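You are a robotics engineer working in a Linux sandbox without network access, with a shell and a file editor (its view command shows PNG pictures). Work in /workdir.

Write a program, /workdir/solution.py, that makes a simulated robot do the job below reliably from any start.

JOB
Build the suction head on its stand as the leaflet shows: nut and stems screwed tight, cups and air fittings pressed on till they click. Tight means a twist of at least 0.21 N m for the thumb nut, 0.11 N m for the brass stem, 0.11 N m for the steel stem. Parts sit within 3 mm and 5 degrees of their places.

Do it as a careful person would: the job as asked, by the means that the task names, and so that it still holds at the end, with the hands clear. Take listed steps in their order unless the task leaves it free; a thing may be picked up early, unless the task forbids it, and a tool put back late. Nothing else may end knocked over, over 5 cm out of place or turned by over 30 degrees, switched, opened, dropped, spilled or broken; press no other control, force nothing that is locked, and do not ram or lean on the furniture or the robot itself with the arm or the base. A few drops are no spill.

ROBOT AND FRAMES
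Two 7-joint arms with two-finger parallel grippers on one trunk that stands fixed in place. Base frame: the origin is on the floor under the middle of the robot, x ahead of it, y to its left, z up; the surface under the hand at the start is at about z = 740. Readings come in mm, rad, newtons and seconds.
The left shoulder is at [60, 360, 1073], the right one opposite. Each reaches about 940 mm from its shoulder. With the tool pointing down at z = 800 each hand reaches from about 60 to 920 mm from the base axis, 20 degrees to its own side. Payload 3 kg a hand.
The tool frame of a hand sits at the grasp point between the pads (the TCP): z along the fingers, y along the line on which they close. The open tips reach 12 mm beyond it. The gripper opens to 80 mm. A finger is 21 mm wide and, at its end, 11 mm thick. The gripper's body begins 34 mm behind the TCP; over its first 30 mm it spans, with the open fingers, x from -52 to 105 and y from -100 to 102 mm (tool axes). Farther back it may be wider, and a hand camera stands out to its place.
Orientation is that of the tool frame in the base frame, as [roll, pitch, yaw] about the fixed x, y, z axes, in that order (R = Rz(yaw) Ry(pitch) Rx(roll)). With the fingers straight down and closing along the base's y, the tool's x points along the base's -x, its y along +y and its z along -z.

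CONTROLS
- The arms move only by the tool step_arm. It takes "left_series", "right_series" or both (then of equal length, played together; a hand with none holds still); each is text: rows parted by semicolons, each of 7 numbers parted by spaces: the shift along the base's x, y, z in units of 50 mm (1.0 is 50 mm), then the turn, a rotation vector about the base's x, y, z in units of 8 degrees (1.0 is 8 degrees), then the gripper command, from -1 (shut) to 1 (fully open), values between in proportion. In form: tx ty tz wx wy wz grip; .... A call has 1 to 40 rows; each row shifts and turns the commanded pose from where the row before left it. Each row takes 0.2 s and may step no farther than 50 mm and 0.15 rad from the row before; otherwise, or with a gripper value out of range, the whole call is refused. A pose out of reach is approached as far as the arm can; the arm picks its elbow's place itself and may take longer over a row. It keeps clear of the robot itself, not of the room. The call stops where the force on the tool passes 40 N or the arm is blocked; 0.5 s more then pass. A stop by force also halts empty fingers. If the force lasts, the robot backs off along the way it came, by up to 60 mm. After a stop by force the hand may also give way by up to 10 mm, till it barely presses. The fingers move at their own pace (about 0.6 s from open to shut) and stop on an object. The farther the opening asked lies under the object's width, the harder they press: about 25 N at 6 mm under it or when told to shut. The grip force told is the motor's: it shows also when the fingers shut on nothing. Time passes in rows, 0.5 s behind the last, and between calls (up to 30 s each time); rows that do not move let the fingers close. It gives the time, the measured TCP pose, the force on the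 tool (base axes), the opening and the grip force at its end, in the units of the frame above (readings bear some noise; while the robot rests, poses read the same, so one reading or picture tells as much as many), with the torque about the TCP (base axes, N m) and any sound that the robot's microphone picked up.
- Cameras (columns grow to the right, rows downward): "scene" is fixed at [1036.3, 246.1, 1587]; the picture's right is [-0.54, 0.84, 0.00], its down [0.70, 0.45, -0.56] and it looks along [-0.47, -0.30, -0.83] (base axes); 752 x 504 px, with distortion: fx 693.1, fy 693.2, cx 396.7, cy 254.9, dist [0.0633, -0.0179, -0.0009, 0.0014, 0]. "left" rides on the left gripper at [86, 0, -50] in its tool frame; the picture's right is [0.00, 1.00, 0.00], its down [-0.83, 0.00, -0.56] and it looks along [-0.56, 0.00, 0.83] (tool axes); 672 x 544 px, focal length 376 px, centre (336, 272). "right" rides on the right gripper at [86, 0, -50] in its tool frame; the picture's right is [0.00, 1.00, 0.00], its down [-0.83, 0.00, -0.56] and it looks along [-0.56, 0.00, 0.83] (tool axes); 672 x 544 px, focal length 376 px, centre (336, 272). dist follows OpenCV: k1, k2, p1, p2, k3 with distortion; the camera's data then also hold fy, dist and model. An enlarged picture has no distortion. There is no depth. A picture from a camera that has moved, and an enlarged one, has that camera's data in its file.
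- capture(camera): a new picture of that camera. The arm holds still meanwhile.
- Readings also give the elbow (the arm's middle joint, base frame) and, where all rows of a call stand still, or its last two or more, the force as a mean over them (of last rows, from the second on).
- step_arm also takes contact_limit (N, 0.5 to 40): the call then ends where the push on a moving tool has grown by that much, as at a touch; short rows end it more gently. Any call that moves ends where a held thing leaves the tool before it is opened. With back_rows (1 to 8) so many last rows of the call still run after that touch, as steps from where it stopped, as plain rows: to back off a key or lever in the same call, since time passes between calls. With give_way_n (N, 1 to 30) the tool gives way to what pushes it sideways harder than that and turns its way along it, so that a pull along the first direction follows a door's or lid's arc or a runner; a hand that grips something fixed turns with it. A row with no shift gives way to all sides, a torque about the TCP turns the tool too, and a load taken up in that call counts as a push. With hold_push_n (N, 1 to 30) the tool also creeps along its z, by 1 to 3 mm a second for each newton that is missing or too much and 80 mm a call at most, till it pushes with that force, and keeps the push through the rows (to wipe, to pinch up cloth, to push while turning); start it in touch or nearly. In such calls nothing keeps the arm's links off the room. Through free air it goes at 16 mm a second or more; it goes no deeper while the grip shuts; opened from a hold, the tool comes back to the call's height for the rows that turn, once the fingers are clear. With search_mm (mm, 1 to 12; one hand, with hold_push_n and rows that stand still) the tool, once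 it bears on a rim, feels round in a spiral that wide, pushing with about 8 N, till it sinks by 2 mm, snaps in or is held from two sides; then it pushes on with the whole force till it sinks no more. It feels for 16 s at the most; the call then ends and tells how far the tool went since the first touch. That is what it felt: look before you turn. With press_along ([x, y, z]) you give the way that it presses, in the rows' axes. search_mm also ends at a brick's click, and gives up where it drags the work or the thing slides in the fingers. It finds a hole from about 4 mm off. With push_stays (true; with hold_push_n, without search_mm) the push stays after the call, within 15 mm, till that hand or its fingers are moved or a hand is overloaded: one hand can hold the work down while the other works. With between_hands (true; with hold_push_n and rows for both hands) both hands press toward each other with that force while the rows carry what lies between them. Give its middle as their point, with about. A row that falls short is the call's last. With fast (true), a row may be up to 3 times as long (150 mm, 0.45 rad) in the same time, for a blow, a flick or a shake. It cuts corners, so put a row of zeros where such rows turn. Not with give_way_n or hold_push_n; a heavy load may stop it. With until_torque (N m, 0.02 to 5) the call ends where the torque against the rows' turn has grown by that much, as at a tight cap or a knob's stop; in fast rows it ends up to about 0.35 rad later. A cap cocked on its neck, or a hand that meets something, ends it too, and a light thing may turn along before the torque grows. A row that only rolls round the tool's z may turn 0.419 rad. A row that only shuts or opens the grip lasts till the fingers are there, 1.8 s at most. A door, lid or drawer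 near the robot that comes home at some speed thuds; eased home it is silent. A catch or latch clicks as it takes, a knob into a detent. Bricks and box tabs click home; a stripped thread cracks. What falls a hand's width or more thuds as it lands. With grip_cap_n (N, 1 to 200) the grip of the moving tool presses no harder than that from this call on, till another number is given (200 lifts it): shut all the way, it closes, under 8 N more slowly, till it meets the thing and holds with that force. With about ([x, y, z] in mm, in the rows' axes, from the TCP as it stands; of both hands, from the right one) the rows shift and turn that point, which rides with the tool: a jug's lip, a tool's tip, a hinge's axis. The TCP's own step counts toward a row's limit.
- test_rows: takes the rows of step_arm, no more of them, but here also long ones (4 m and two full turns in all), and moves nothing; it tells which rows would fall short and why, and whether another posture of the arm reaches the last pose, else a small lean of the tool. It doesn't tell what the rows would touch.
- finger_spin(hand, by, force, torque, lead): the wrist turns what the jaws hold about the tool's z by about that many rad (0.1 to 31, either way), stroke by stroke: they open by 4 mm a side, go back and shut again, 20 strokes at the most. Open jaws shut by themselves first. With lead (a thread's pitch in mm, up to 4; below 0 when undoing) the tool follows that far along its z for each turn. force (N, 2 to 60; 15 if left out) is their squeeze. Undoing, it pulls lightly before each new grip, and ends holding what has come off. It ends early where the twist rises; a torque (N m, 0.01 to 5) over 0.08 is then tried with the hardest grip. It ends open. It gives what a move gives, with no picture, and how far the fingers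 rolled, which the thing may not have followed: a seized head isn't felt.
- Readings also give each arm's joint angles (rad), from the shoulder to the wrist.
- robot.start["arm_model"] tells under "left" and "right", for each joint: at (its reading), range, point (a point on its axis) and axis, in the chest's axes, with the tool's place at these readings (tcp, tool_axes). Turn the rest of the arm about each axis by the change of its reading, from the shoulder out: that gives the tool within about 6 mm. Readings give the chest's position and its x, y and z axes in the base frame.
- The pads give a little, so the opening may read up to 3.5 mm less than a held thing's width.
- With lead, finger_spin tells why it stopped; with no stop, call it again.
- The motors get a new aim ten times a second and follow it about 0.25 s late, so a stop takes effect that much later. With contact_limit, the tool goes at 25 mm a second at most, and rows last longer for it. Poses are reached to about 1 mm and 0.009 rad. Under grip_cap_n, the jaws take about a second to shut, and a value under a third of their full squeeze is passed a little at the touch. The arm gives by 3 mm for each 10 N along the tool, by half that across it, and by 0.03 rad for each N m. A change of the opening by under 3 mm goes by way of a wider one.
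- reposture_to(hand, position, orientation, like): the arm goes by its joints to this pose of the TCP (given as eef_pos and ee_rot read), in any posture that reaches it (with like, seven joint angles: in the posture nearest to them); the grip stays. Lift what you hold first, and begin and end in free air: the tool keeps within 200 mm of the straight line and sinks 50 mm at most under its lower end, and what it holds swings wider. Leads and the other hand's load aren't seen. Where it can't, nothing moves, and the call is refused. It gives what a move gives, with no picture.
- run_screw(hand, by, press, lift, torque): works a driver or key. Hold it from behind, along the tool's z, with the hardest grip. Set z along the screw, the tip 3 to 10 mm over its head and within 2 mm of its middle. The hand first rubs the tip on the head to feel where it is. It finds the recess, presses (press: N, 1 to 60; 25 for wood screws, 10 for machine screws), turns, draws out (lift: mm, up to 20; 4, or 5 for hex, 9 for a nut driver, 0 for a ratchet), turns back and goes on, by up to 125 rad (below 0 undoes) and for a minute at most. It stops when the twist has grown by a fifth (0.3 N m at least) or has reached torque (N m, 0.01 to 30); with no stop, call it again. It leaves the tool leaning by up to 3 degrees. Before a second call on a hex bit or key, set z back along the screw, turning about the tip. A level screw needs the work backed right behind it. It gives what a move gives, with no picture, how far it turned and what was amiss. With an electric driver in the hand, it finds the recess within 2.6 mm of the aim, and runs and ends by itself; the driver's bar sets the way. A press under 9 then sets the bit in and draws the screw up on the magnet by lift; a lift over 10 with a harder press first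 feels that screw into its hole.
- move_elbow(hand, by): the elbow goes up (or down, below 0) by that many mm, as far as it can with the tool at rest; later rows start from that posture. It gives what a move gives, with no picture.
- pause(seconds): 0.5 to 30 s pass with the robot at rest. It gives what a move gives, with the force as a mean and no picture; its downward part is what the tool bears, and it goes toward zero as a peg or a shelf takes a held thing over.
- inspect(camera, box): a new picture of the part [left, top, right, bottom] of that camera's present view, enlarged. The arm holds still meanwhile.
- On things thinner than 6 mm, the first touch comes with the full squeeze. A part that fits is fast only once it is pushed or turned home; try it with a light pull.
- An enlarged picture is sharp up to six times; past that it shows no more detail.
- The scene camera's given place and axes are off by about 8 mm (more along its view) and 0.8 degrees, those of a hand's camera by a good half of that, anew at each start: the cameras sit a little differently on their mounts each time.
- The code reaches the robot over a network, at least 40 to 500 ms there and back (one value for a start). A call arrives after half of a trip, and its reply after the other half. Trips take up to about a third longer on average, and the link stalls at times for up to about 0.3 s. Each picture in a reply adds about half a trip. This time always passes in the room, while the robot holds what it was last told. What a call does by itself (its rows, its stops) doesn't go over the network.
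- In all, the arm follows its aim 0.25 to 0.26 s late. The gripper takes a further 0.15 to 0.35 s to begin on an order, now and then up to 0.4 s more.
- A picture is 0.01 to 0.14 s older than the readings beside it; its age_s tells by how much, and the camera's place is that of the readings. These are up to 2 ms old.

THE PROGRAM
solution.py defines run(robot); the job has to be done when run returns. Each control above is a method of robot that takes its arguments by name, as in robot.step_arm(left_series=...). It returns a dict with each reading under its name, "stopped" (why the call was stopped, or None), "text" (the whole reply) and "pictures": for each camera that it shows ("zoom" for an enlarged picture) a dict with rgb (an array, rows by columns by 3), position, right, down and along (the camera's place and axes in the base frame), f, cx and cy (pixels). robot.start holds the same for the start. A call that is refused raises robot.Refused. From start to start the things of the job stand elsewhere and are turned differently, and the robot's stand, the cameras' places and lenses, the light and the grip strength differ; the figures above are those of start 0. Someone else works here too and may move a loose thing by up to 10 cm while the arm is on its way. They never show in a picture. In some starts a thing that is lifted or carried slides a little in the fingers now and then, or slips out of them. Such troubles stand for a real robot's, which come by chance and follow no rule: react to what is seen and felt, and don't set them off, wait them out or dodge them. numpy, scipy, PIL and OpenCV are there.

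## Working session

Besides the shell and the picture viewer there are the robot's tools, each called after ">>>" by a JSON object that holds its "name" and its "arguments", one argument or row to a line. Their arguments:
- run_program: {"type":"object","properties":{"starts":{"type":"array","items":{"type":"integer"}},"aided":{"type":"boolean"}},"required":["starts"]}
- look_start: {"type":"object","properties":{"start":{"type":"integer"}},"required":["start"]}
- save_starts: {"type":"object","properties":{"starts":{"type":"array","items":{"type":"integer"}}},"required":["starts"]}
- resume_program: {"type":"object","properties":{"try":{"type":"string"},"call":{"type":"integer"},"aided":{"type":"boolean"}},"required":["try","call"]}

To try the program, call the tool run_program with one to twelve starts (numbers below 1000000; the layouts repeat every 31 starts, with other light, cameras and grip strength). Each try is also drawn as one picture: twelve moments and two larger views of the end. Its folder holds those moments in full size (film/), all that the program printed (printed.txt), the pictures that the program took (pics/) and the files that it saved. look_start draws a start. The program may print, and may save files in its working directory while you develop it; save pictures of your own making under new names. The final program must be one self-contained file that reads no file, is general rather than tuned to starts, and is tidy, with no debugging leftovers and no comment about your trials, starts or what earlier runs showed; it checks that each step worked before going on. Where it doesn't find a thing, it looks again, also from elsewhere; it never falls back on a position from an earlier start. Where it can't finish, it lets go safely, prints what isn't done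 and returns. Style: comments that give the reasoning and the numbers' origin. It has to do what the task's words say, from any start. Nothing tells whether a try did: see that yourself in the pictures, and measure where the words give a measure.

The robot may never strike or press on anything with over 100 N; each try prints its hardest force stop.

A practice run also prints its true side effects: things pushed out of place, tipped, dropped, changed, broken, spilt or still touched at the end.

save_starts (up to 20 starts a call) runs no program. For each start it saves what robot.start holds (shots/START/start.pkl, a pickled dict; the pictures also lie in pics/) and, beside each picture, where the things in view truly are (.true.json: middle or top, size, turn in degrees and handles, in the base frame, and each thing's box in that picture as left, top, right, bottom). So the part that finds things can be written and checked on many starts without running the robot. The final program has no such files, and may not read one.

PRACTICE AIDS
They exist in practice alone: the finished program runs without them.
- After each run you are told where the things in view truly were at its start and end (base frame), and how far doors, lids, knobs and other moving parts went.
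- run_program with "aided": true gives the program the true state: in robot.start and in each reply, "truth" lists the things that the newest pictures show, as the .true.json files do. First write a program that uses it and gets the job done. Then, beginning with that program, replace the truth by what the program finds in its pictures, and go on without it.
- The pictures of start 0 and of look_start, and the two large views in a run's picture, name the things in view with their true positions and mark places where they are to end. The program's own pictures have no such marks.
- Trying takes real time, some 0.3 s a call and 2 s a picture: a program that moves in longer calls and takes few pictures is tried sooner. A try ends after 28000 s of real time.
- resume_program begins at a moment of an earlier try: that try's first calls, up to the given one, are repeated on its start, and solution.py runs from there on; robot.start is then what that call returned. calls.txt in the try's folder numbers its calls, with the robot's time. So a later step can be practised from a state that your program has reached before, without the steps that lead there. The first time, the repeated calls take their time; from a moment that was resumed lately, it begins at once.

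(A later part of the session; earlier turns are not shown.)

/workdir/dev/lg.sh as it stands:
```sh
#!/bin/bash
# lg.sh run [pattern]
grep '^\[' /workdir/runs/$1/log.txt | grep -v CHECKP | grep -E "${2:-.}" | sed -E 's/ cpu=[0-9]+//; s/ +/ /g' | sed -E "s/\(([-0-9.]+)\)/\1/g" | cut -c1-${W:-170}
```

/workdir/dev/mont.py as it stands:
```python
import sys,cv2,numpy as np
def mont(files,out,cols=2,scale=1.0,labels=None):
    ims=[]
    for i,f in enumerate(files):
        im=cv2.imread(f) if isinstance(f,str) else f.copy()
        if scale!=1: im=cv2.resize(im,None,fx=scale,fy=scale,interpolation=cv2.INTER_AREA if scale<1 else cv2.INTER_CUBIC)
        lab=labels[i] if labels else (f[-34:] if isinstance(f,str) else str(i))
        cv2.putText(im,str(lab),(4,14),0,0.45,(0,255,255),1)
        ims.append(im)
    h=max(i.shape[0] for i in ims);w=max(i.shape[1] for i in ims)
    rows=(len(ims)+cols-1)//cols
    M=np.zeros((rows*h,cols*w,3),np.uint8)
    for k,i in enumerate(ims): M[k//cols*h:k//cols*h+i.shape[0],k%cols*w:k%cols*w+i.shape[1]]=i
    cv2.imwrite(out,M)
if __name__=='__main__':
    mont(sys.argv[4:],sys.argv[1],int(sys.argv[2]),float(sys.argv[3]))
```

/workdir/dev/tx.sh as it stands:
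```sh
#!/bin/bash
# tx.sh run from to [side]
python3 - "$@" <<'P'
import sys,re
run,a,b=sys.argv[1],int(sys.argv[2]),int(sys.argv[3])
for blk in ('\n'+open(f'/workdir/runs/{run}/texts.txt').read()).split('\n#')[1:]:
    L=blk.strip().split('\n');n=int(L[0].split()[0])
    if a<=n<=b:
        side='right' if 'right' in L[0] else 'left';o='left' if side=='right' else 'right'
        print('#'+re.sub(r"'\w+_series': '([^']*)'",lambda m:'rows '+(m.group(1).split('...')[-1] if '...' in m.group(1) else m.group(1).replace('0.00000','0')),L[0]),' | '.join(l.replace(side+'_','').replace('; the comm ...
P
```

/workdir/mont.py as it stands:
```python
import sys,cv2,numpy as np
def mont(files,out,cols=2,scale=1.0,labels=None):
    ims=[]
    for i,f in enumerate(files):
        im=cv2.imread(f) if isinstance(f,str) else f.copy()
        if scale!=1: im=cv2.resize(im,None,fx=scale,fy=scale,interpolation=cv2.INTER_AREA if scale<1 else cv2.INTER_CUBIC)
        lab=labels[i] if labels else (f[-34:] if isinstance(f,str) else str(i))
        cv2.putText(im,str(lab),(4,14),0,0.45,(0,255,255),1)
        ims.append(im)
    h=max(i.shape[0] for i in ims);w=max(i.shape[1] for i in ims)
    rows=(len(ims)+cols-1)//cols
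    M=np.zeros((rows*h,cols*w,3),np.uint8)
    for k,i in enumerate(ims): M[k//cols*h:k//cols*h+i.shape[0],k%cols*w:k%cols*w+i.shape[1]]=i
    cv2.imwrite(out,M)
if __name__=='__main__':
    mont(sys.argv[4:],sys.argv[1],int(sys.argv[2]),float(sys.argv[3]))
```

```bash
cd /workdir; W=150 dev/lg.sh 043_start206 | grep -v "search [a-z]" | sed -n '4,95p'
```

```text
[28 t=32] plan tool flange ('left', 0.11, ([ 0., 0., -1.]), 0, ([ 0., 0., 38.]), (21.8, ([ 0., 0., 50.])), (21.8, ([ 0., 0., 50.])))
[30 t=68] sight tool flange [ 0.6 -1.02 -0. ] 0.008 0.802 0.580
[33 t=73] width 6.700 7.800 [-0.53 -0.36 -1.24] 200
[35 t=76] hold tool flange 0.000 [ 0. -0. -0.81] -0.007 0.182 0.192 6.600
[35 t=76] hold tool flange 13.500 [ 0. -0. -13.98] -0.016 0.308 0.326 6.600
[35 t=76] SETBACK the tool flange has slid in the fingers
[37 t=86] put down tool flange [-0.36 -2.09 15.61] [ 0.4 0.4 -0.2] True
[40 t=89] sight tool flange [ 0.1 0.76 -0. ] 0.029 0.773 0.555
[40 t=89] plan tool flange ('left', 0.09, ([ 0., 0., -1.]), 0, ([ 0., 0., 38.]), (21.8, ([ 0., 0., 50.])), (21.8, ([ 0., 0., 50.])))
[42 t=101] sight tool flange [ 0.04 -0.08 -0. ] -0.000 0.760 0.578
[45 t=107] width 7.100 7.800 [0.72 1.41 0.25] 200
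[47 t=109] hold tool flange 0.000 [ 0. -0. 0.48] -0.019 0.609 0.505 7.100
[49 t=116] hold tool flange 0.000 [-0.01 -0.01 -1.93] -0.061 0.525 0.501 7.100
[51 t=120] lower tool flange [ 0.27 -0.18 1.25] [ 0. -0.7 0.1] True
[55 t=124] head [ 0.2 -0.71 -0. ] 0.000 -0.000 0.848
[56 t=124] sight tool flange [ 0.15 -0.66 -0. ] -0.005 0.755 0.481
[56 t=124] plan spacer ('right', 2.42, ([-0.3 , 0. , -0.96]), 0, ([ 0. , 0. , 15.87]), (65.8, ([ 0., 0., 61.])), (65.8, ([ 0., 0., 61.])))
[69 t=157] calibrated right 0.793 [635.21 -0.16 740.08] -3.137 [-0.19 0. 0.12 0.14] [-2.17 -2.96 -0.81]
[71 t=167] sight spacer [ 0.04 -0.84 -0. ] 0.006 0.795 0.537
[74 t=174] width 50.700 51.800 [0.74 0.3 0.91] 200
[76 t=177] hold spacer 0.000 [-0. 0. -0.16] 0.011 0.656 0.528 50.700
[79 t=180] head [-0.25 -0.35 -0. ] -0.000 0.000 0.935
[80 t=180] hold spacer 0.000 [ 0. 0. -0.01] 0.004 0.656 0.519 50.700
[82 t=184] lower spacer [ 0.96 2.01 45.97] [-1. -0.5 0.2] True
[83 t=190] search [ 0.66 0.11 -0.23] [-0.13 -0.13 2.65] stopped in row 5 (right hand): it sank and bears again, or is held from two sides; the command
[87 t=194] head [-0.21 0.4 -0. ] 0.000 -0.000 0.886
[88 t=194] sight spacer [ 0.01 0.18 -0. ] -0.002 0.855 0.434
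[88 t=194] plan tool arm ('right', 4.5, ([-0.3 , 0. , -0.96]), 46, ([ 0. , 0. , 15.87]), (62.478, ([ 0., 0., 50.])), (62.478, ([ 0., 0., 50.])))
[91 t=212] sight tool arm [-1.09 -0.93 -0. ] -0.002 0.981 0.594
[94 t=218] width 47.400 48.478 [ 0.23 0.48 -0.79] 200
[97 t=223] SETBACK the tool arm has slipped
[104 t=233] plan tool arm ('right', 4.43, ([-0.3 , 0. , -0.96]), 46, ([ 0. , 0. , 15.87]), (62.478, ([ 0., 0., 50.])), (62.478, ([ 0., 0., 50.])))
[107 t=252] sight tool arm [ 0.17 -0.42 -0. ] 0.000 0.970 0.615
[110 t=258] width 47.100 48.478 [-0.42 -0.03 0.23] 200
[112 t=260] hold arm [-0.2 0.32 -0.36] [ 0.4 7.96 -0.22] 0.855 0 0 47.100
[117 t=267] stud [-0.09 -0.48 -0.13] 0.000 0.930
[119 t=269] hold arm [-0.21 -0.02 0.49] [ 0.71 15.6 -0.08] 0.914 0 0 47.100
[121 t=272] dip [ 0.97 -0.49 27.07] [-0.65 0.33 -0.29] False
[122 t=272] hold arm [-0.14 0.04 0.58] [ 0.73 15.85 -0.5 ] 0.934 0 0 47.000
[123 t=275] lower tool arm [-0.09 -0.59 3.14] [-0.2 0.3 -1.5] True
[124 t=279] wiggle [ 0.01 -0.39 3.04] [-0.2 -0.1 2.4] None
[125 t=287] search [-1.39 -1.69 3.04] [ 0.22 -0.07 5.72] stopped in row 5 (right hand): it sank and bears again, or is held from two sides; the comman
[126 t=291] wiggle [-0.29 -1.29 3.04] [-0.9 1.7 1.1] None
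[127 t=298] search [-2.29 -3.09 3.84] [-0.89 1.18 5.61] stopped in row 5 (right hand): it sank and bears again, or is held from two sides; the command
[128 t=302] wiggle [-2.19 -1.89 3.14] [-0.2 1.6 0. ] None
[129 t=319] search [-3.29 -2.39 3.34] [0.77 1.7 5.79] None
[129 t=319] SETBACK the tool arm doesn't go in
[133 t=330] put down tool arm [-0.42 -0.22 -0.2 ] [ 0.4 -0.1 -1.7] True
[137 t=334] sight tool arm [ 0.9 2.96 -0. ] 0.030 0.982 0.673
[137 t=334] plan tool arm ('right', 0.72, ([ 0., 0., -1.]), 67, ([ 0. , 0. , 13.3]), (59.181000000000004, ([ 0., 0., 50.])), (59.181000000000004, ([ 0
[140 t=345] sight tool arm [-0.27 0.07 0. ] 0.001 0.984 0.657
[143 t=352] width 44.200 45.181 [-0.75 0.11 -0.58] 200
[145 t=354] hold arm [-0.24 -0.33 0.31] [ 0.22 11.92 9.56] 0.963 0 0 44.200
[150 t=361] stud [ 0.45 -0.18 0.32] 0.000 0.889
[152 t=362] hold arm [-0.03 0.1 -0.88] [ 0.79 -6.38 -0.89] 0.907 0 0 44.200
[154 t=366] dip [-0.46 -0.76 26.64] [ 0.29 0.51 -0.66] False
[155 t=366] hold arm [-0.39 0.11 4.3 ] [ 0.37 74.05 -2.06] 0.942 0 0 44.200
[157 t=369] dip [-0.64 0.19 27.13] [ 0.48 -0.06 0.02] False
[158 t=369] hold arm [-0.16 0.01 0.43] [ 0.5 9.08 -0.23] 0.910 0 0 44.200
[159 t=372] lower tool arm [0.24 0.49 6.54] [-0.2 -0.5 -2.4] True
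[160 t=376] wiggle [0.64 0.49 3.64] [ 0. -0.8 2.4] None
[161 t=384] search [-1.06 -2.21 3.84] [-0.9 -1.46 5.58] stopped in row 5 (right hand): it sank and bears again, or is held from two sides; the command
[162 t=387] wiggle [-1.46 -2.11 3.44] [ 1. 1. -0.5] None
[163 t=404] search [-3.86 3.69 3.14] [0.75 0.9 5.96] None
[164 t=408] wiggle [-4.36 2.49 3.34] [ 0.2 -1.7 0.6] None
[165 t=413] search [-6.56 -1.41 2.84] [-1.48 -1.63 5.41] stopped in row 5 (right hand): it sank and bears again, or is held from two sides; the comman
[165 t=413] SETBACK the tool arm doesn't go in
[169 t=424] put down tool arm [-0.03 0.14 -1.44] [ 0. -1.4 -2.8] True
[173 t=428] sight tool arm [3.15 5.88 0. ] 0.024 0.951 0.675
[173 t=428] plan tool arm ('right', 0.72, ([ 0., 0., -1.]), 67, ([ 0. , 0. , 13.3]), (59.181000000000004, ([ 0., 0., 50.])), (59.181000000000004, ([ 0
[176 t=441] sight tool arm [ 0.01 -0.16 0. ] 0.001 0.963 0.642
[179 t=448] width 44.200 45.181 [ 0.31 -0.59 -1.38] 200
[181 t=451] hold arm [-0.11 0.19 0.44] [-0. 12.58 0.3 ] 0.943 0 0 44.200
[186 t=457] stud [ 0.43 -0.15 0.17] -0.001 0.789
[188 t=459] hold arm [-0.02 0.07 -0.83] [ 1.01 -6.12 -0.64] 0.919 0 0 44.200
[190 t=463] dip [ 0.61 0.98 27.43] [-0.4 -0.65 -0.04] False
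[191 t=463] hold arm [ 0.06 -0. 0.02] [ 0.66 -0.19 0.16] 0.918 0 0 44.200
[192 t=466] lower tool arm [-0.76 -0.4 3.94] [ 0.1 -0.6 0.4] True
[193 t=470] wiggle [-0.86 -0.5 3.94] [2. 0.1 0.2] None
[194 t=476] search [-0.06 2.6 3.94] [ 1.08 -0.64 5.7 ] stopped in row 5 (right hand): it sank and bears again, or is held from two sides; the commande
[195 t=479] wiggle [0.24 1.6 3.84] [-2.7 -0.2 1.1] None
[196 t=484] search [-1.96 -1.2 4.34] [-1.36 -0.98 5.31] stopped in row 5 (right hand): it sank and bears again, or is held from two sides; the command
[197 t=488] wiggle [-2.06 -1.1 3.64] [-0.3 0.4 2.2] None
[198 t=504] search [-5.66 -3.3 3.24] [-0.06 0.43 5.48] None
[198 t=504] SETBACK the tool arm doesn't go in
[202 t=515] put down tool arm [-0.68 1.11 -0.29] [ 1.2 0.2 -1.9] True
[206 t=519] sight tool arm [3.02 6.62 0. ] 0.025 0.965 0.662
[206 t=519] plan tool arm ('right', 0.67, ([ 0., 0., -1.]), 67, ([ 0. , 0. , 13.3]), (59.181000000000004, ([ 0., 0., 50.])), (59.181000000000004, ([ 0
[209 t=537] sight tool arm [ 0.38 0.56 -0. ] 0.001 0.858 0.603
[212 t=544] width 44.700 45.181 [ 0.42 0.26 -1.28] 200
[214 t=547] hold arm [ 0.49 -0.46 -0.92] [ 2.12 -5.77 1.52] 0.954 0 0 44.700
[219 t=553] stud [ 0.44 0.48 -0.9 ] 0.005 0.689
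```

```bash
cd /workdir; for s in 206 208; do awk '/^#/{n=$0} /passed its limit at 40/{print n}' runs/043_start$s/texts.txt | cut -c1-200; done
```

```text
#258 step_arm {'right_series': '0.00000 0.00000 0.00000 0.00000 0.00000 0.00000 -1.00000', 'grip_cap_n': 200}
#84 step_arm {'left_series': '0.00000 0.00000 0.00000 0.00000 0.00000 0.00000 -1.00000', 'grip_cap_n': 200}
```

```bash
cd /workdir; W=150 dev/lg.sh 043_start206 | grep -v "search [a-z]" | sed -n '96,130p'; dev/tx.sh 043_start206 255 260 | cut -c1-330;  dev/tx.sh 043_start208 81 86 | cut -c1-330; W=150 dev/lg.sh 043_start208 | grep "^\[\(7[5-9]\|8.\) "
```

```text
[221 t=555] hold arm [ 0.05 0.01 -0.01] [ 1.67 -0.67 -0.34] 0.985 0 0 44.700
[223 t=558] dip [-1.41 -0. 26.9 ] [ 0.93 0.02 -0.45] False
[224 t=558] hold arm [-0.53 0. 4.97] [ 0.69 86.07 -0.53] 0.897 0 0 44.700
[226 t=561] dip [-0.21 -0.03 28.28] [ 0.14 -0.06 0.52] False
[227 t=561] hold arm [-0.29 -0.03 1.77] [ 0.22 31.81 0.9 ] 0.937 0 0 44.700
[229 t=564] dip [-0.14 0.06 26.74] [ 0.08 -0.13 -0.59] False
[230 t=564] hold arm [-0.08 -0.03 0.68] [ 0.24 11.79 0.27] 0.905 0 0 44.700
[231 t=567] lower tool arm [0.25 0.4 5.06] [ 0.3 0.1 -2.8] True
[232 t=571] wiggle [-0.35 0.3 4.96] [0.2 0.1 2.5] None
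[233 t=588] search [-0.65 -2.2 4.66] [-0.04 0.8 5.79] None
[234 t=592] wiggle [-0.75 -0.8 4.66] [-2.5 3.2 3.1] None
[235 t=608] search [-5.45 5. 4.56] [-0.13 0.92 5.73] None
[236 t=612] wiggle [-7.55 3.1 4.66] [ 0.8 -2.9 0.9] None
[237 t=618] search [-6.95 4. 4.16] [ 0.98 -2.99 5.8 ] stopped in row 5 (right hand): it sank and bears again, or is held from two sides; the commanded
[237 t=618] SETBACK the tool arm doesn't go in
[239 t=623] elbow [ 0.49 0.54 0.12 1.86 0. 0.83 -2.56] False None
[242 t=631] put down tool arm [ 0.36 -0.65 -0.34] [-0.1 0.6 -2.2] True
[246 t=635] sight tool arm [ 8.4 -1.11 -0. ] -0.024 0.474 0.552
[246 t=635] SETBACK the tool arm isn't where it should be
[252 t=644] plan tool arm ('right', 0.43, ([ 0., 0., -1.]), 67, ([ 0. , 0. , 13.3]), (59.181000000000004, ([ 0., 0., 50.])), (59.181000000000004, ([ 0
[255 t=664] sight tool arm [ 0.7 0.38 -0. ] 0.004 0.819 0.651
[260 t=672] width 44.100 45.181 [-1.54 0.68 -0.91] 200
[262 t=675] hold arm [ 0.72 -0.31 -0.49] [ 2.32 -6.49 -1.91] 0.906 0 0 44.100
[267 t=681] stud [-0.26 -0.1 -0.8 ] 0.000 0.640
[269 t=683] hold arm [ 0.05 -0. -0.02] [ 1.01 -1.26 0.13] 0.906 0 0 44.100
[271 t=686] dip [-0.24 0.96 28.03] [ 0.15 -0.79 0.31] False
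[272 t=686] hold arm [-0.05 -0.01 0.17] [0.36 3.04 0.09] 0.931 0 0 44.100
[273 t=690] lower tool arm [ 0.14 -0.44 0.51] [ 0.3 -0.2 -2.5] True
[277 t=694] head [ 0.82 -0.15 -0. ] -0.000 0.002 0.871
[279 t=694] sight tool arm [ 0.86 -0.16 -0. ] -0.000 0.861 0.601
[279 t=694] plan washer ('left', 3.03, ([-0.43, 0. , -0.9 ]), 0, ([ 0. , 0. , 16.67]), (45.8, ([ 0., 0., 50.])), (45.8, ([ 0., 0., 50.])))
[282 t=720] sight washer [ 0.77 -1.48 -0. ] 0.000 0.955 0.498
[285 t=726] width 28.700 31.800 [ 1.2 -0.27 -0.15] 200
[287 t=729] hold washer 0.000 [-0. -0. -0.82] 0.000 0.864 0.403 28.700
[290 t=734] head [ 1.09 -0.84 -0. ] 0.002 0.000 0.936
#255 inspect {'camera': 'right', 'box': [140, 0, 539, 322]} 
#256 step_arm {rows .x6, 'contact_limit': 6} time_s: 666.7 | eef_pos: [714.4, -171.7, 758.4] | ee_rot: [3.14, -0.004, -0.038] | contact_force: [0.9, -0.5, -0.6] | gripper_width: 58.9 | finger_force: 0.0
#257 step_arm {rows x5, 'contact_limit': 3} time_s: 668.3 | eef_pos: [712.8, -172.1, 752.2] | ee_rot: [3.14, -0.004, -0.038] | contact_force: [-0.3, -0.8, 1.6] | gripper_width: 58.9 | finger_force: 0.1
#258 step_arm {rows 0 0 0 0 0 0 -1.00000, 'grip_cap_n': 200} time_s: 669.4 | eef_pos: [712.7, -171.9, 752.2] | ee_rot: [3.14, -0.004, -0.038] | contact_force: [1.1, 1.0, 0.7] | mean force: [-0.82, -0.57, 3.01] | gripper_width: 58.5 | finger_force: 0.2 | stops so far: 1, the hardest at 40 N | stopped in row 1 (right hand): the fo
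#259 step_arm {rows 0 0 0.02000 0 0 0 -1.00000} time_s: 671.0 | eef_pos: [712.5, -171.8, 752.4] | ee_rot: [3.14, -0.002, -0.038] | contact_force: [-0.3, 0.0, -0.5] | gripper_width: 44.1 | finger_force: 30.9 | stops so far: 1, the hardest at 40 N
#260 step_arm {rows 0 0 0 0 0 0 -1.00000, 'grip_cap_n': 200} time_s: 671.7 | eef_pos: [712.5, -171.8, 752.5] | ee_rot: [3.14, -0.002, -0.038] | contact_force: [0.0, 0.2, -0.2] | mean force: [0.28, -0.12, 0.03] | gripper_width: 44.1 | finger_force: 30.8 | stops so far: 1, the hardest at 40 N
#81 inspect {'camera': 'left', 'box': [134, 0, 528, 319]} 
#82 step_arm {rows x6, 'contact_limit': 6} time_s: 173.1 | eef_pos: [658.2, -125.1, 758.3] | ee_rot: [3.136, 0.001, 2.251] | contact_force: [0.8, 0.4, -0.2] | gripper_width: 59.2 | finger_force: 0.1
#83 step_arm {rows .x4, 'contact_limit': 3} time_s: 174.7 | eef_pos: [657.9, -124.5, 752.2] | ee_rot: [3.138, 0.003, 2.251] | contact_force: [0.7, 0.2, 1.5] | gripper_width: 59.2 | finger_force: 0.0
#84 step_arm {rows 0 0 0 0 0 0 -1.00000, 'grip_cap_n': 200} time_s: 176.0 | eef_pos: [657.1, -124.7, 751.9] | ee_rot: [-3.141, 0.002, 2.25] | contact_force: [0.4, -0.7, 0.1] | mean force: [0.11, 0.57, 2.73] | gripper_width: 48.9 | finger_force: 0.0 | stops so far: 1, the hardest at 40 N | stopped in row 1 (left hand): the force 
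#85 step_arm {rows 0 0 0.02000 0 0 -0 -1.00000} time_s: 177.5 | eef_pos: [657.1, -124.7, 753.1] | ee_rot: [-3.14, 0.002, 2.25] | contact_force: [0.1, -0.2, 0.5] | gripper_width: 45.0 | finger_force: 31.8 | stops so far: 1, the hardest at 40 N
#86 step_arm {rows 0 0 0 0 0 0 -1.00000, 'grip_cap_n': 200} time_s: 178.5 | eef_pos: [657.1, -124.7, 753.1] | ee_rot: [-3.14, 0.002, 2.25] | contact_force: [-0.1, -0.1, -0.2] | mean force: [-0.02, 0.21, 0.05] | gripper_width: 45.0 | finger_force: 31.8 | stops so far: 1, the hardest at 40 N
[75 t=159] put down orange cup [ 0.4 2.22 -0.51] [-0.1 -0.7 0.3] True
[78 t=163] sight orange cup [-0.37 0.27 -0. ] -0.000 0.981 0.637
[78 t=163] plan tool arm ('left', 0.2, ([ 0., 0., -1.]), 67, ([ 0. , 0. , 13.3]), (59.181000000000004, ([ 0., 0., 50.])), (59.181000000000004, ([ 0., 
[81 t=169] sight tool arm [-0.07 -0.31 -0. ] -0.001 0.944 0.547
[86 t=178] width 45.000 45.181 [-1.51 0.74 -0.35] 200
[88 t=182] hold arm [ 0.17 -0.34 -0.56] [-0.91 -3. 8.97] 0.971 0 0 45.000
```

```bash
cd /workdir; cat dev/pics.py; grep -n "inspect\|capture" runs/043_start206/calls.txt | sed -n '38,62p' | cut -c1-60
```

```text
import sys,cv2,glob,numpy as np,re
def picture_of(run,call):
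    t=[l for l in open(f'/workdir/runs/{run}/texts.txt') if re.match(r'#\d+ (inspect|capture)',l)]
    k=[int(l.split()[0][1:]) for l in t].index(call)
    fs=sorted(glob.glob(f'/workdir/runs/{run}/pics/*.png'),key=lambda f:int(f.split('/')[-1].split('_')[0]))
    fs=[f for f in fs if int(f.split('/')[-1].split('_')[0])>0]
    return fs[k+len(fs)-len(t)]
if __name__=='__main__':
    ims=[];run=None
    for a in sys.argv[1:]:
        if 'start' in a: run=a;continue
        im=cv2.resize(cv2.imread(picture_of(run,int(a))),(440,356),interpolation=cv2.INTER_AREA);im=(255*(im/255)**.7).astype('u1');cv2.putText(im,a,(4,16),0,.6,(0,255,255),2);ims.append(im)
    n=min(3,len(ims));ims+=[ims[0]*0]*(-len(ims)%n)
    cv2.imwrite('/workdir/v/a.png',np.vstack([np.hstack(ims[i:i+n]) for i in range(0,len(ims),n)]))
80:80 181.2 s inspect
86:86 194.6 s inspect
87:87 194.7 s capture
88:88 195.5 s inspect
90:90 211.7 s inspect
91:91 211.8 s inspect
100:100 226.3 s inspect
102:102 229.9 s inspect
104:104 233.5 s inspect
106:106 251.5 s inspect
107:107 251.7 s inspect
112:112 260.4 s capture
115:115 265.8 s inspect
117:117 267.4 s inspect
119:119 269.0 s capture
122:122 272.4 s capture
136:136 333.7 s inspect
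137:137 333.8 s inspect
139:139 345.2 s inspect
140:140 345.3 s inspect
145:145 354.3 s capture
148:148 359.2 s inspect
150:150 360.8 s inspect
152:152 362.5 s capture
155:155 365.9 s capture
```

```bash
cd /workdir; grep -ho "the hardest at [0-9]* N" runs/0[34]*/texts.txt | sort | uniq -c; python3 dev/pics.py 043_start206 115 122 186 191 267 272; for r in runs/03[6-9]_* runs/04*; do echo -n "$(basename $r):"; grep -E "lower tool arm" $r/log.txt | sed -E 's/.*lower tool arm \[ *([-0-9.]+) +([-0-9.]+) +([-0-9.]+) *\].*/\3/' | tr '\n' ' '; echo -n "| "; done | fold -w 200
```

```text
    546 the hardest at 40 N
036_start47:0.1 | 036_start48:0.91 0.55 | 036_start49:0.71 | 036_start50:0.71 | 036_start51:-1.49 | 036_start52:4.5 | 036_start53:0.18 | 036_start54:4.94 | 036_start55:-0.06 | 036_start57:-0.11 | 036_
start58:| 036_start59:0.95 | 037_start78:0.7 | 037_start80:0.42 | 037_start81:0.56 | 037_start82:-0.93 | 037_start83:0.59 | 037_start84:0.05 | 037_start85:5.69 | 037_start87:0.9 | 037_start88:-0.51 | 
037_start89:4.6 | 037_start91:-0.48 | 037_start92:5.5 | 038_start100:0.4 | 038_start102:1.07 | 038_start103:| 038_start104:0.5 | 038_start105:1.38 | 038_start106:0.57 | 038_start108:0.56 0.3 | 038_sta
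rt119:5.05 | 038_start91:0.56 | 038_start93:0.39 | 038_start95:-0.07 | 038_start99:-0.28 | 039_start125:-0.26 | 039_start126:-0.48 | 039_start127:1.59 | 039_start128:-0.21 | 039_start129:0.08 | 039_st
art131:-0.06 | 039_start133:1.01 | 039_start134:-0.26 | 039_start136:| 039_start137:0.4 | 039_start139:0.65 | 039_start150:0.04 | 040_start136:| 041_start80:| 042_start124:0.79 | 042_start130:-0.2 | 0
42_start132:0.48 | 042_start138:0.32 | 042_start141:0.22 | 042_start142:0.45 | 042_start147:0.06 | 042_start148:0.41 | 042_start152:1.02 | 042_start153:0.96 | 042_start167:0.93 | 042_start173:0.62 | 0
43_start186:0.55 | 043_start192:1.74 | 043_start197:0.73 | 043_start198:0.79 | 043_start202:0.02 | 043_start205:5.25 | 043_start206:3.14 6.54 3.94 5.06 0.51 | 043_start207:0.01 | 043_start208:0.33 | 0
43_start209:0.12 | 043_start211:0.28 | 043_start215:5.01 | 
```

View /workdir/v/a.png

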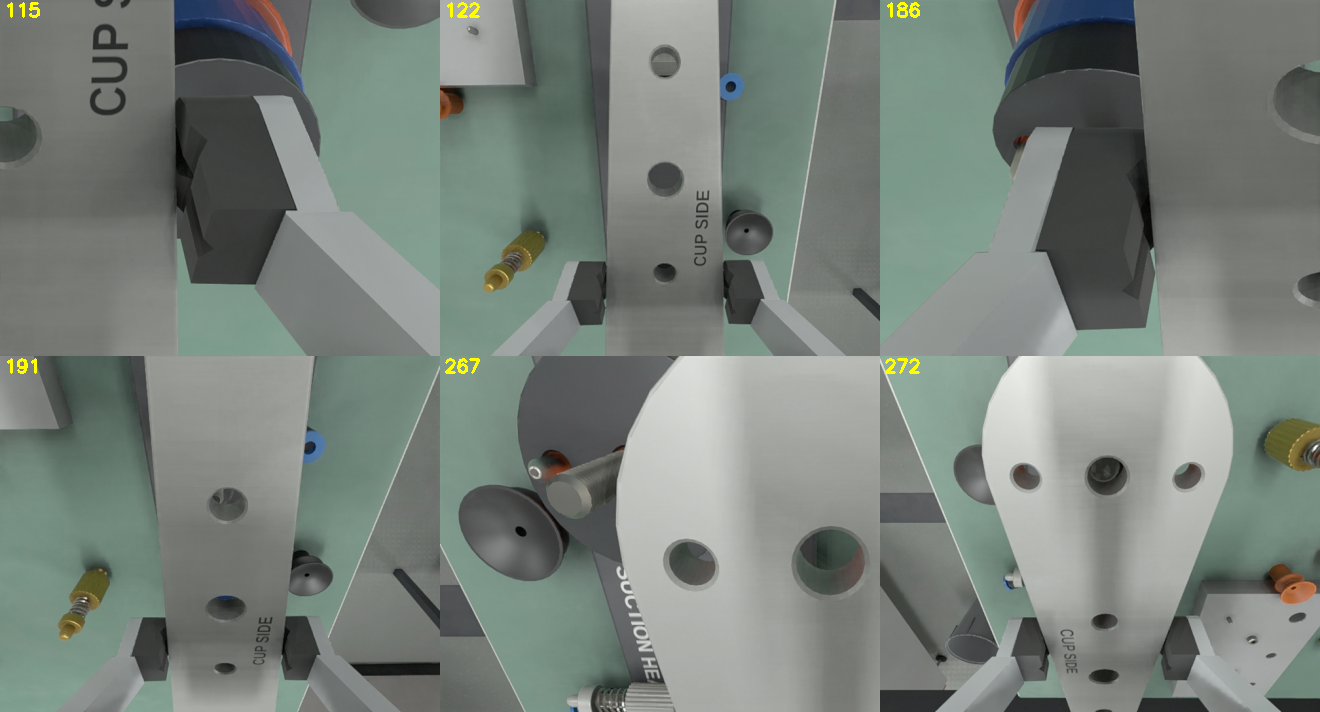

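```bash
cd /workdir; W=150 dev/lg.sh 043_start206 "search [a-z]|gone|steel stem" | head -70
```

```text
[28 t=32] search tool arm 0.653 [ 811.39 -187.76 740.19] 0.000
[28 t=32] search tool flange 0.614 [751.72 39.18 740.04] 0.000
[28 t=32] search spacer 0.548 [845.12 -73.95 739.89] 0.000
[28 t=32] search thumb nut 0.693 [ 536.32 -182.57 740.2 ] 0.000
[28 t=32] search brass stem 0.544 [ 622.33 -103.02 739.32] 0.000
[28 t=32] search orange cup 0.688 [ 516.76 -146.41 740.08] 0.000
[28 t=32] search black cup 0.586 [606.49 61.44 739.73] 0.000
[28 t=32] search inner air fitting 0.456 [ 420.83 -230.28 740.57] 0.000
[28 t=32] search outer air fitting 0.522 [509.32 38.09 750.76] 0.000
[28 t=32] search steel stem 0.405 [ 344.93 -385.3 748.38] 1.547
[28 t=32] search washer 0.605 [852.93 54.85 739.75] 0.000
[104 t=233] search tool arm 0.667 [ 811.46 -187.52 741.01] 0.000
[252 t=644] search tool arm 0.566 [ 780.29 -175.58 740.91] 0.000
[374 t=1170] examined steel stem [ 5.11 -6.79 -0.91] 1.547 1.585 0.053 0.096
[381 t=1181] search steel stem 0.374 [ 271.35 -319.03 739.98] 0.606
[396 t=1200] gone outer air fitting
[396 t=1200] search outer air fitting 0.368 [521.05 48.21 747.08] 1.598
[396 t=1200] search steel stem 0.442 [ 302.47 -265.18 762.94] 1.920
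[403 t=1247] examined steel stem [-6.9 -5.76 -0.06] 1.920 1.892 0.068 0.173
[409 t=1259] search steel stem 0.395 [ 410.57 -327.62 751.05] 1.664
[409 t=1259] examined steel stem [-6. -6. 0.] 1.664 1.664 0.000 0.000
[446 t=1350] search steel stem 0.414 [465.33 -9.6 748.33] 0.000
[446 t=1350] plan steel stem None
[446 t=1350] aside steel stem 8 None
[446 t=1350] aside steel stem 8 None
[446 t=1350] shove steel stem None
[446 t=1350] SETBACK there is no way to grip the steel stem
[452 t=1390] search steel stem 0.470 [545.92 11.55 757.05] 1.527
[459 t=1404] examined steel stem [-1.6 -0.32 0.81] 1.527 1.543 0.685 0.566
[459 t=1404] aside steel stem 8 ('left', 6.1, ([ 0.48, 0. , -0.88]), ([-8. , 0. , 28.8]), ([360. , -44. , 740.08]), 0.0, 0.0, (31.6, ([-5.3, 69.8, 11.
[462 t=1420] sight steel stem [ 0.77 0.21 -0. ] 0.010 0.770 0.547
[470 t=1443] put down steel stem [-0.35 -0.55 0.25] [-0.2 1. 0.6] True
[473 t=1447] sight steel stem [-0.9 1.11 -0. ] 0.000 0.798 0.450
[473 t=1447] plan steel stem ('left', 0.0, ([ 0., 0., -1.]), 0, ([ 0. , 0. , 31.5]), (31.6, ([ 0., 0., 50.])), (31.6, ([ 0., 0., 50.])))
[475 t=1452] sight steel stem [0.54 0.42 0. ] -0.000 0.864 0.504
[480 t=1460] hold steel stem 0.000 [ 0. -0. 0.13] -0.000 0.648 0.439 16.500
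[480 t=1460] hold steel stem -1.500 [ 0. -0. 0.17] -0.000 0.667 0.431 16.500
[484 t=1462] hold steel stem 0.000 [ 0. -0. -0.05] 0.000 0.617 0.467 16.500
[484 t=1462] hold steel stem -1.500 [0. 0. 0.03] 0.000 0.617 0.457 16.500
[486 t=1467] lower steel stem [-0.07 0.87 3.88] [ 2.6 -1.4 0.1] True
[511 t=1677] sight steel stem [0.27 1.14 0. ] -0.000 0.810 0.489
```

```bash
cd /workdir; for r in runs/039_* runs/04[23]_*; do echo -n "$(basename $r): "; grep -E "^\[28 .*search" $r/log.txt | sed -E 's/^\[[^]]*\] search //' | awk '{for(i=1;i<=NF;i++) if($i ~ /^[0-9]\.[0-9]+$/){s=$i;break}; n=$1 $2; sub(/[0-9.]+/,"",n); if(s<0.47) printf "%s %s; ", n, s}'; echo; done
```

```text
039_start125: 
039_start126: innerair 0.438; 
039_start127: innerair 0.464; outerair 0.460; 
039_start128: innerair 0.431; outerair 0.416; 
039_start129: outerair 0.433; 
039_start131: brassstem 0.403; 
039_start133: innerair 0.457; outerair 0.444; 
039_start134: outerair 0.448; 
039_start136: brassstem 0.448; innerair 0.452; 
039_start137: outerair 0.426; 
039_start139: blackcup 0.438; innerair 0.447; outerair 0.428; 
039_start150: outerair 0.423; steelstem 0.448; 
042_start124: innerair 0.452; outerair 0.459; 
042_start130: innerair 0.429; 
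042_start132: innerair 0.460; 
042_start138: innerair 0.437; 
042_start141: innerair 0.441; 
042_start142: innerair 0.436; 
042_start147: innerair 0.449; outerair 0.449; 
042_start148: innerair 0.460; outerair 0.455; 
042_start152: 
042_start153: brassstem 0.349; 
042_start167: 
042_start173: innerair 0.440; 
043_start186: innerair 0.433; outerair 0.432; 
043_start192: innerair 0.463; 
043_start197: innerair 0.436; outerair 0.428; 
043_start198: innerair 0.464; 
043_start202: brassstem 0.445; 
043_start205: outerair 0.438; 
043_start206: innerair 0.456; steelstem 0.405; 
043_start207: 
043_start208: innerair 0.464; outerair 0.457; 
043_start209: innerair 0.463; outerair 0.445; 
043_start211: 
043_start215: 
```

```bash
cd /workdir; cat dev/t6.py | head -30; cat dev/util.py | head -30; ls dev | tr '\n' ' '
```

```text
from util import *
import os
def truth_of(s):
    T={}
    for t in truths(s):
        n={'thick washer':'washer'}.get(t['name'],t['name'])
        if n=='suction cup': n='black cup' if max(t['size'])>30 else 'orange cup'
        T.setdefault(n,[]).append(t)
    return T
def setup(run):
    cam=Camera();V=panoramas(run,cam)
    cam.cast=np.median([c for c in map(mat_colour,(v.rgb for v in V)) if c is not None],axis=0)
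    f='dev/cache_'+os.path.basename(run)+'.pkl'
    if not os.path.exists(f):
        st=find_stand(V,740)
        fit(st,V,[15,15,4,0,0,.1],(10,7,5,3,2,1.5,1),cameras=[cam])
        N=[View(pic(g),cam) for g in sorted(glob.glob(run+'/pics/*_zoom.png'))[12:17]]
        for v in N: v.screens=fingers(v.told@LENS.inverse(),80)
        fit(st,V+N,[5,5,4,0,0,.02],(2,1.5,1,.7,.5,.4),cameras=[cam])
        lf=find_leaflet(V,st);fit(lf,V,[15,15,0,0,0,.1],(16,12,8,5,3,2))
        pickle.dump((st.pose,lf.pose,cam.error),open(f,'wb'))
    a,b,cam.error=pickle.load(open(f,'rb'))
    return V,[Thing(STAND,a),Thing(TRAY,a@TRAY_ON_BENCH),Thing(LEAFLET,b)],a.p[2]
if __name__=='__main__':
  for run in sys.argv[1:]:
    s=int(run.split('start')[1]);V,known,table=setup(run);t0=time.time()
    mat=mat_outline(V,table);G=Chart.GRID;region=(mat>-12)&(known[2].pose.into(G)[...,1]<10)&(np.hypot(G[...,0]-60,np.abs(G[...,1])-360)<940);P=parts_of_the_job();T=truth_of(s);out=f'{s}:'
    for k in (2,0,1,4,5,8,7,9,10,6,3):
        p=P[k];F=Finder(V,known,table,region);sc,pose=F.search(p)
        ts=T.get('air fitting' if 'fitting' in p.name else p.name,[dict(centre=np.zeros(3),tilt=0)])
import json,glob,pickle,sys,time
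from sol import *
from mont import mont
np.set_printoptions(precision=3,suppress=True,linewidth=200)
def pic(f):
    j=json.load(open(f[:-4]+'.json'));j['rgb']=cv2.imread(f)[...,::-1].copy();return j
def draw(view,things,others=(),crop=None,gamma=.7,size=None):
    im=(255*(np.clip(view.rgb,0,255)/255)**gamma).astype('u1')[...,::-1].copy()
    k=1;o=np.zeros(2)
    if crop is not None:
        c=view.pixels(crop[0]);h=crop[1]*view.scale(crop[0])/2;k=(size or 400)/(2*h);o=c-h
        im=cv2.warpAffine(im,np.array([[k,0,-o[0]*k],[0,k,-o[1]*k]]),(size or 400,)*2,flags=cv2.INTER_CUBIC)
    for t in things:
        _,px,n=view.outline(t,[x for x in list(things)+list(others) if x is not t])
        for u in (px-o)*k: cv2.circle(im,tuple((u*8).astype(int)),8,(0,255,0),-1,cv2.LINE_AA,3)
    return im
def dims(make,x0,views,pose,freedom,cameras=(),rounds=4,reach=(1.,.6,.4,.4),sig=1.):
    """fit shape parameters"""
    x=np.array(x0,float);t=Thing(make(x),pose)
    for it in range(rounds):
        t.shape=make(x);fit(t,views,freedom,(reach[it],)*2,cameras=cameras)
        S=[make(x+np.eye(len(x))[i]*.01) for i in range(len(x))]
        J=[];G=[];W=[]
        for v in views:
            eye=t.pose.into(v.pose.p);P,T=t.shape.edges(eye);Q,px,n=v.outline(t)
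            if len(Q)<6: continue
            idx=np.linalg.norm(t.pose.out(P)[None]-Q[:,None],axis=2).argmin(1)
            sc=v.scale(t.middle);off,cl=edge_offsets(v,px,n,max(2,reach[it]*sc))
            cols=[]
            for s in S:
base.py c1.py c2.py cache_009_start0.pkl cache_009_start10.pkl cache_009_start23.pkl cache_009_start5.pkl cache_010_start12.pkl cache_010_start15.pkl cache_010_start29.pkl cache_010_start3.pkl cache_010_start6.pkl cache_010_start7.pkl cache_024_start1.pkl cache_024_start10.pkl cache_024_start12.pkl cache_024_start15.pkl cache_024_start3.pkl cache_024_start5.pkl cache_024_start6.pkl cache_024_start7.pkl cache_parts_009_start0.pkl cache_parts_009_start10.pkl cache_parts_009_start23.pkl cache_parts_010_start12.pkl cache_parts_010_start15.pkl cache_parts_010_start29.pkl cache_parts_010_start3.pkl cache_parts_010_start6.pkl cache_parts_010_start7.pkl cal0.py cal3.npy cams3.pkl chk.sh e.py e1.py e2.py e3.py ed.py f1.py f10.py f11.py f12.py f13.py f14.py f2.py f3.py f4.py f5.py f6.py f7.py f8.py f9.py g1.py g2.py g3.py g4.py g5.py g6.py h1.py harness.py k1.py k2.py k3.py k4.py k5.py k6.py k7.py lay.py lg.sh mont.py n1.py names.py off.py p2.py par.sh pics.py plan1.py plan2.py q.py r.sh res.sh sb.sh sol.py src_b043 src_ctx10 src_ctx4 src_ctx5 src_ctx6 src_ctx7 src_ctx8 src_ctx9 t1.py t2.py t3.py t4.py t5.py t6.py t7.py t8.py tx.sh util.py x1.py x2.py x3.py x4.py x5.py x6.py x7.py x8.py x9.py 
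```

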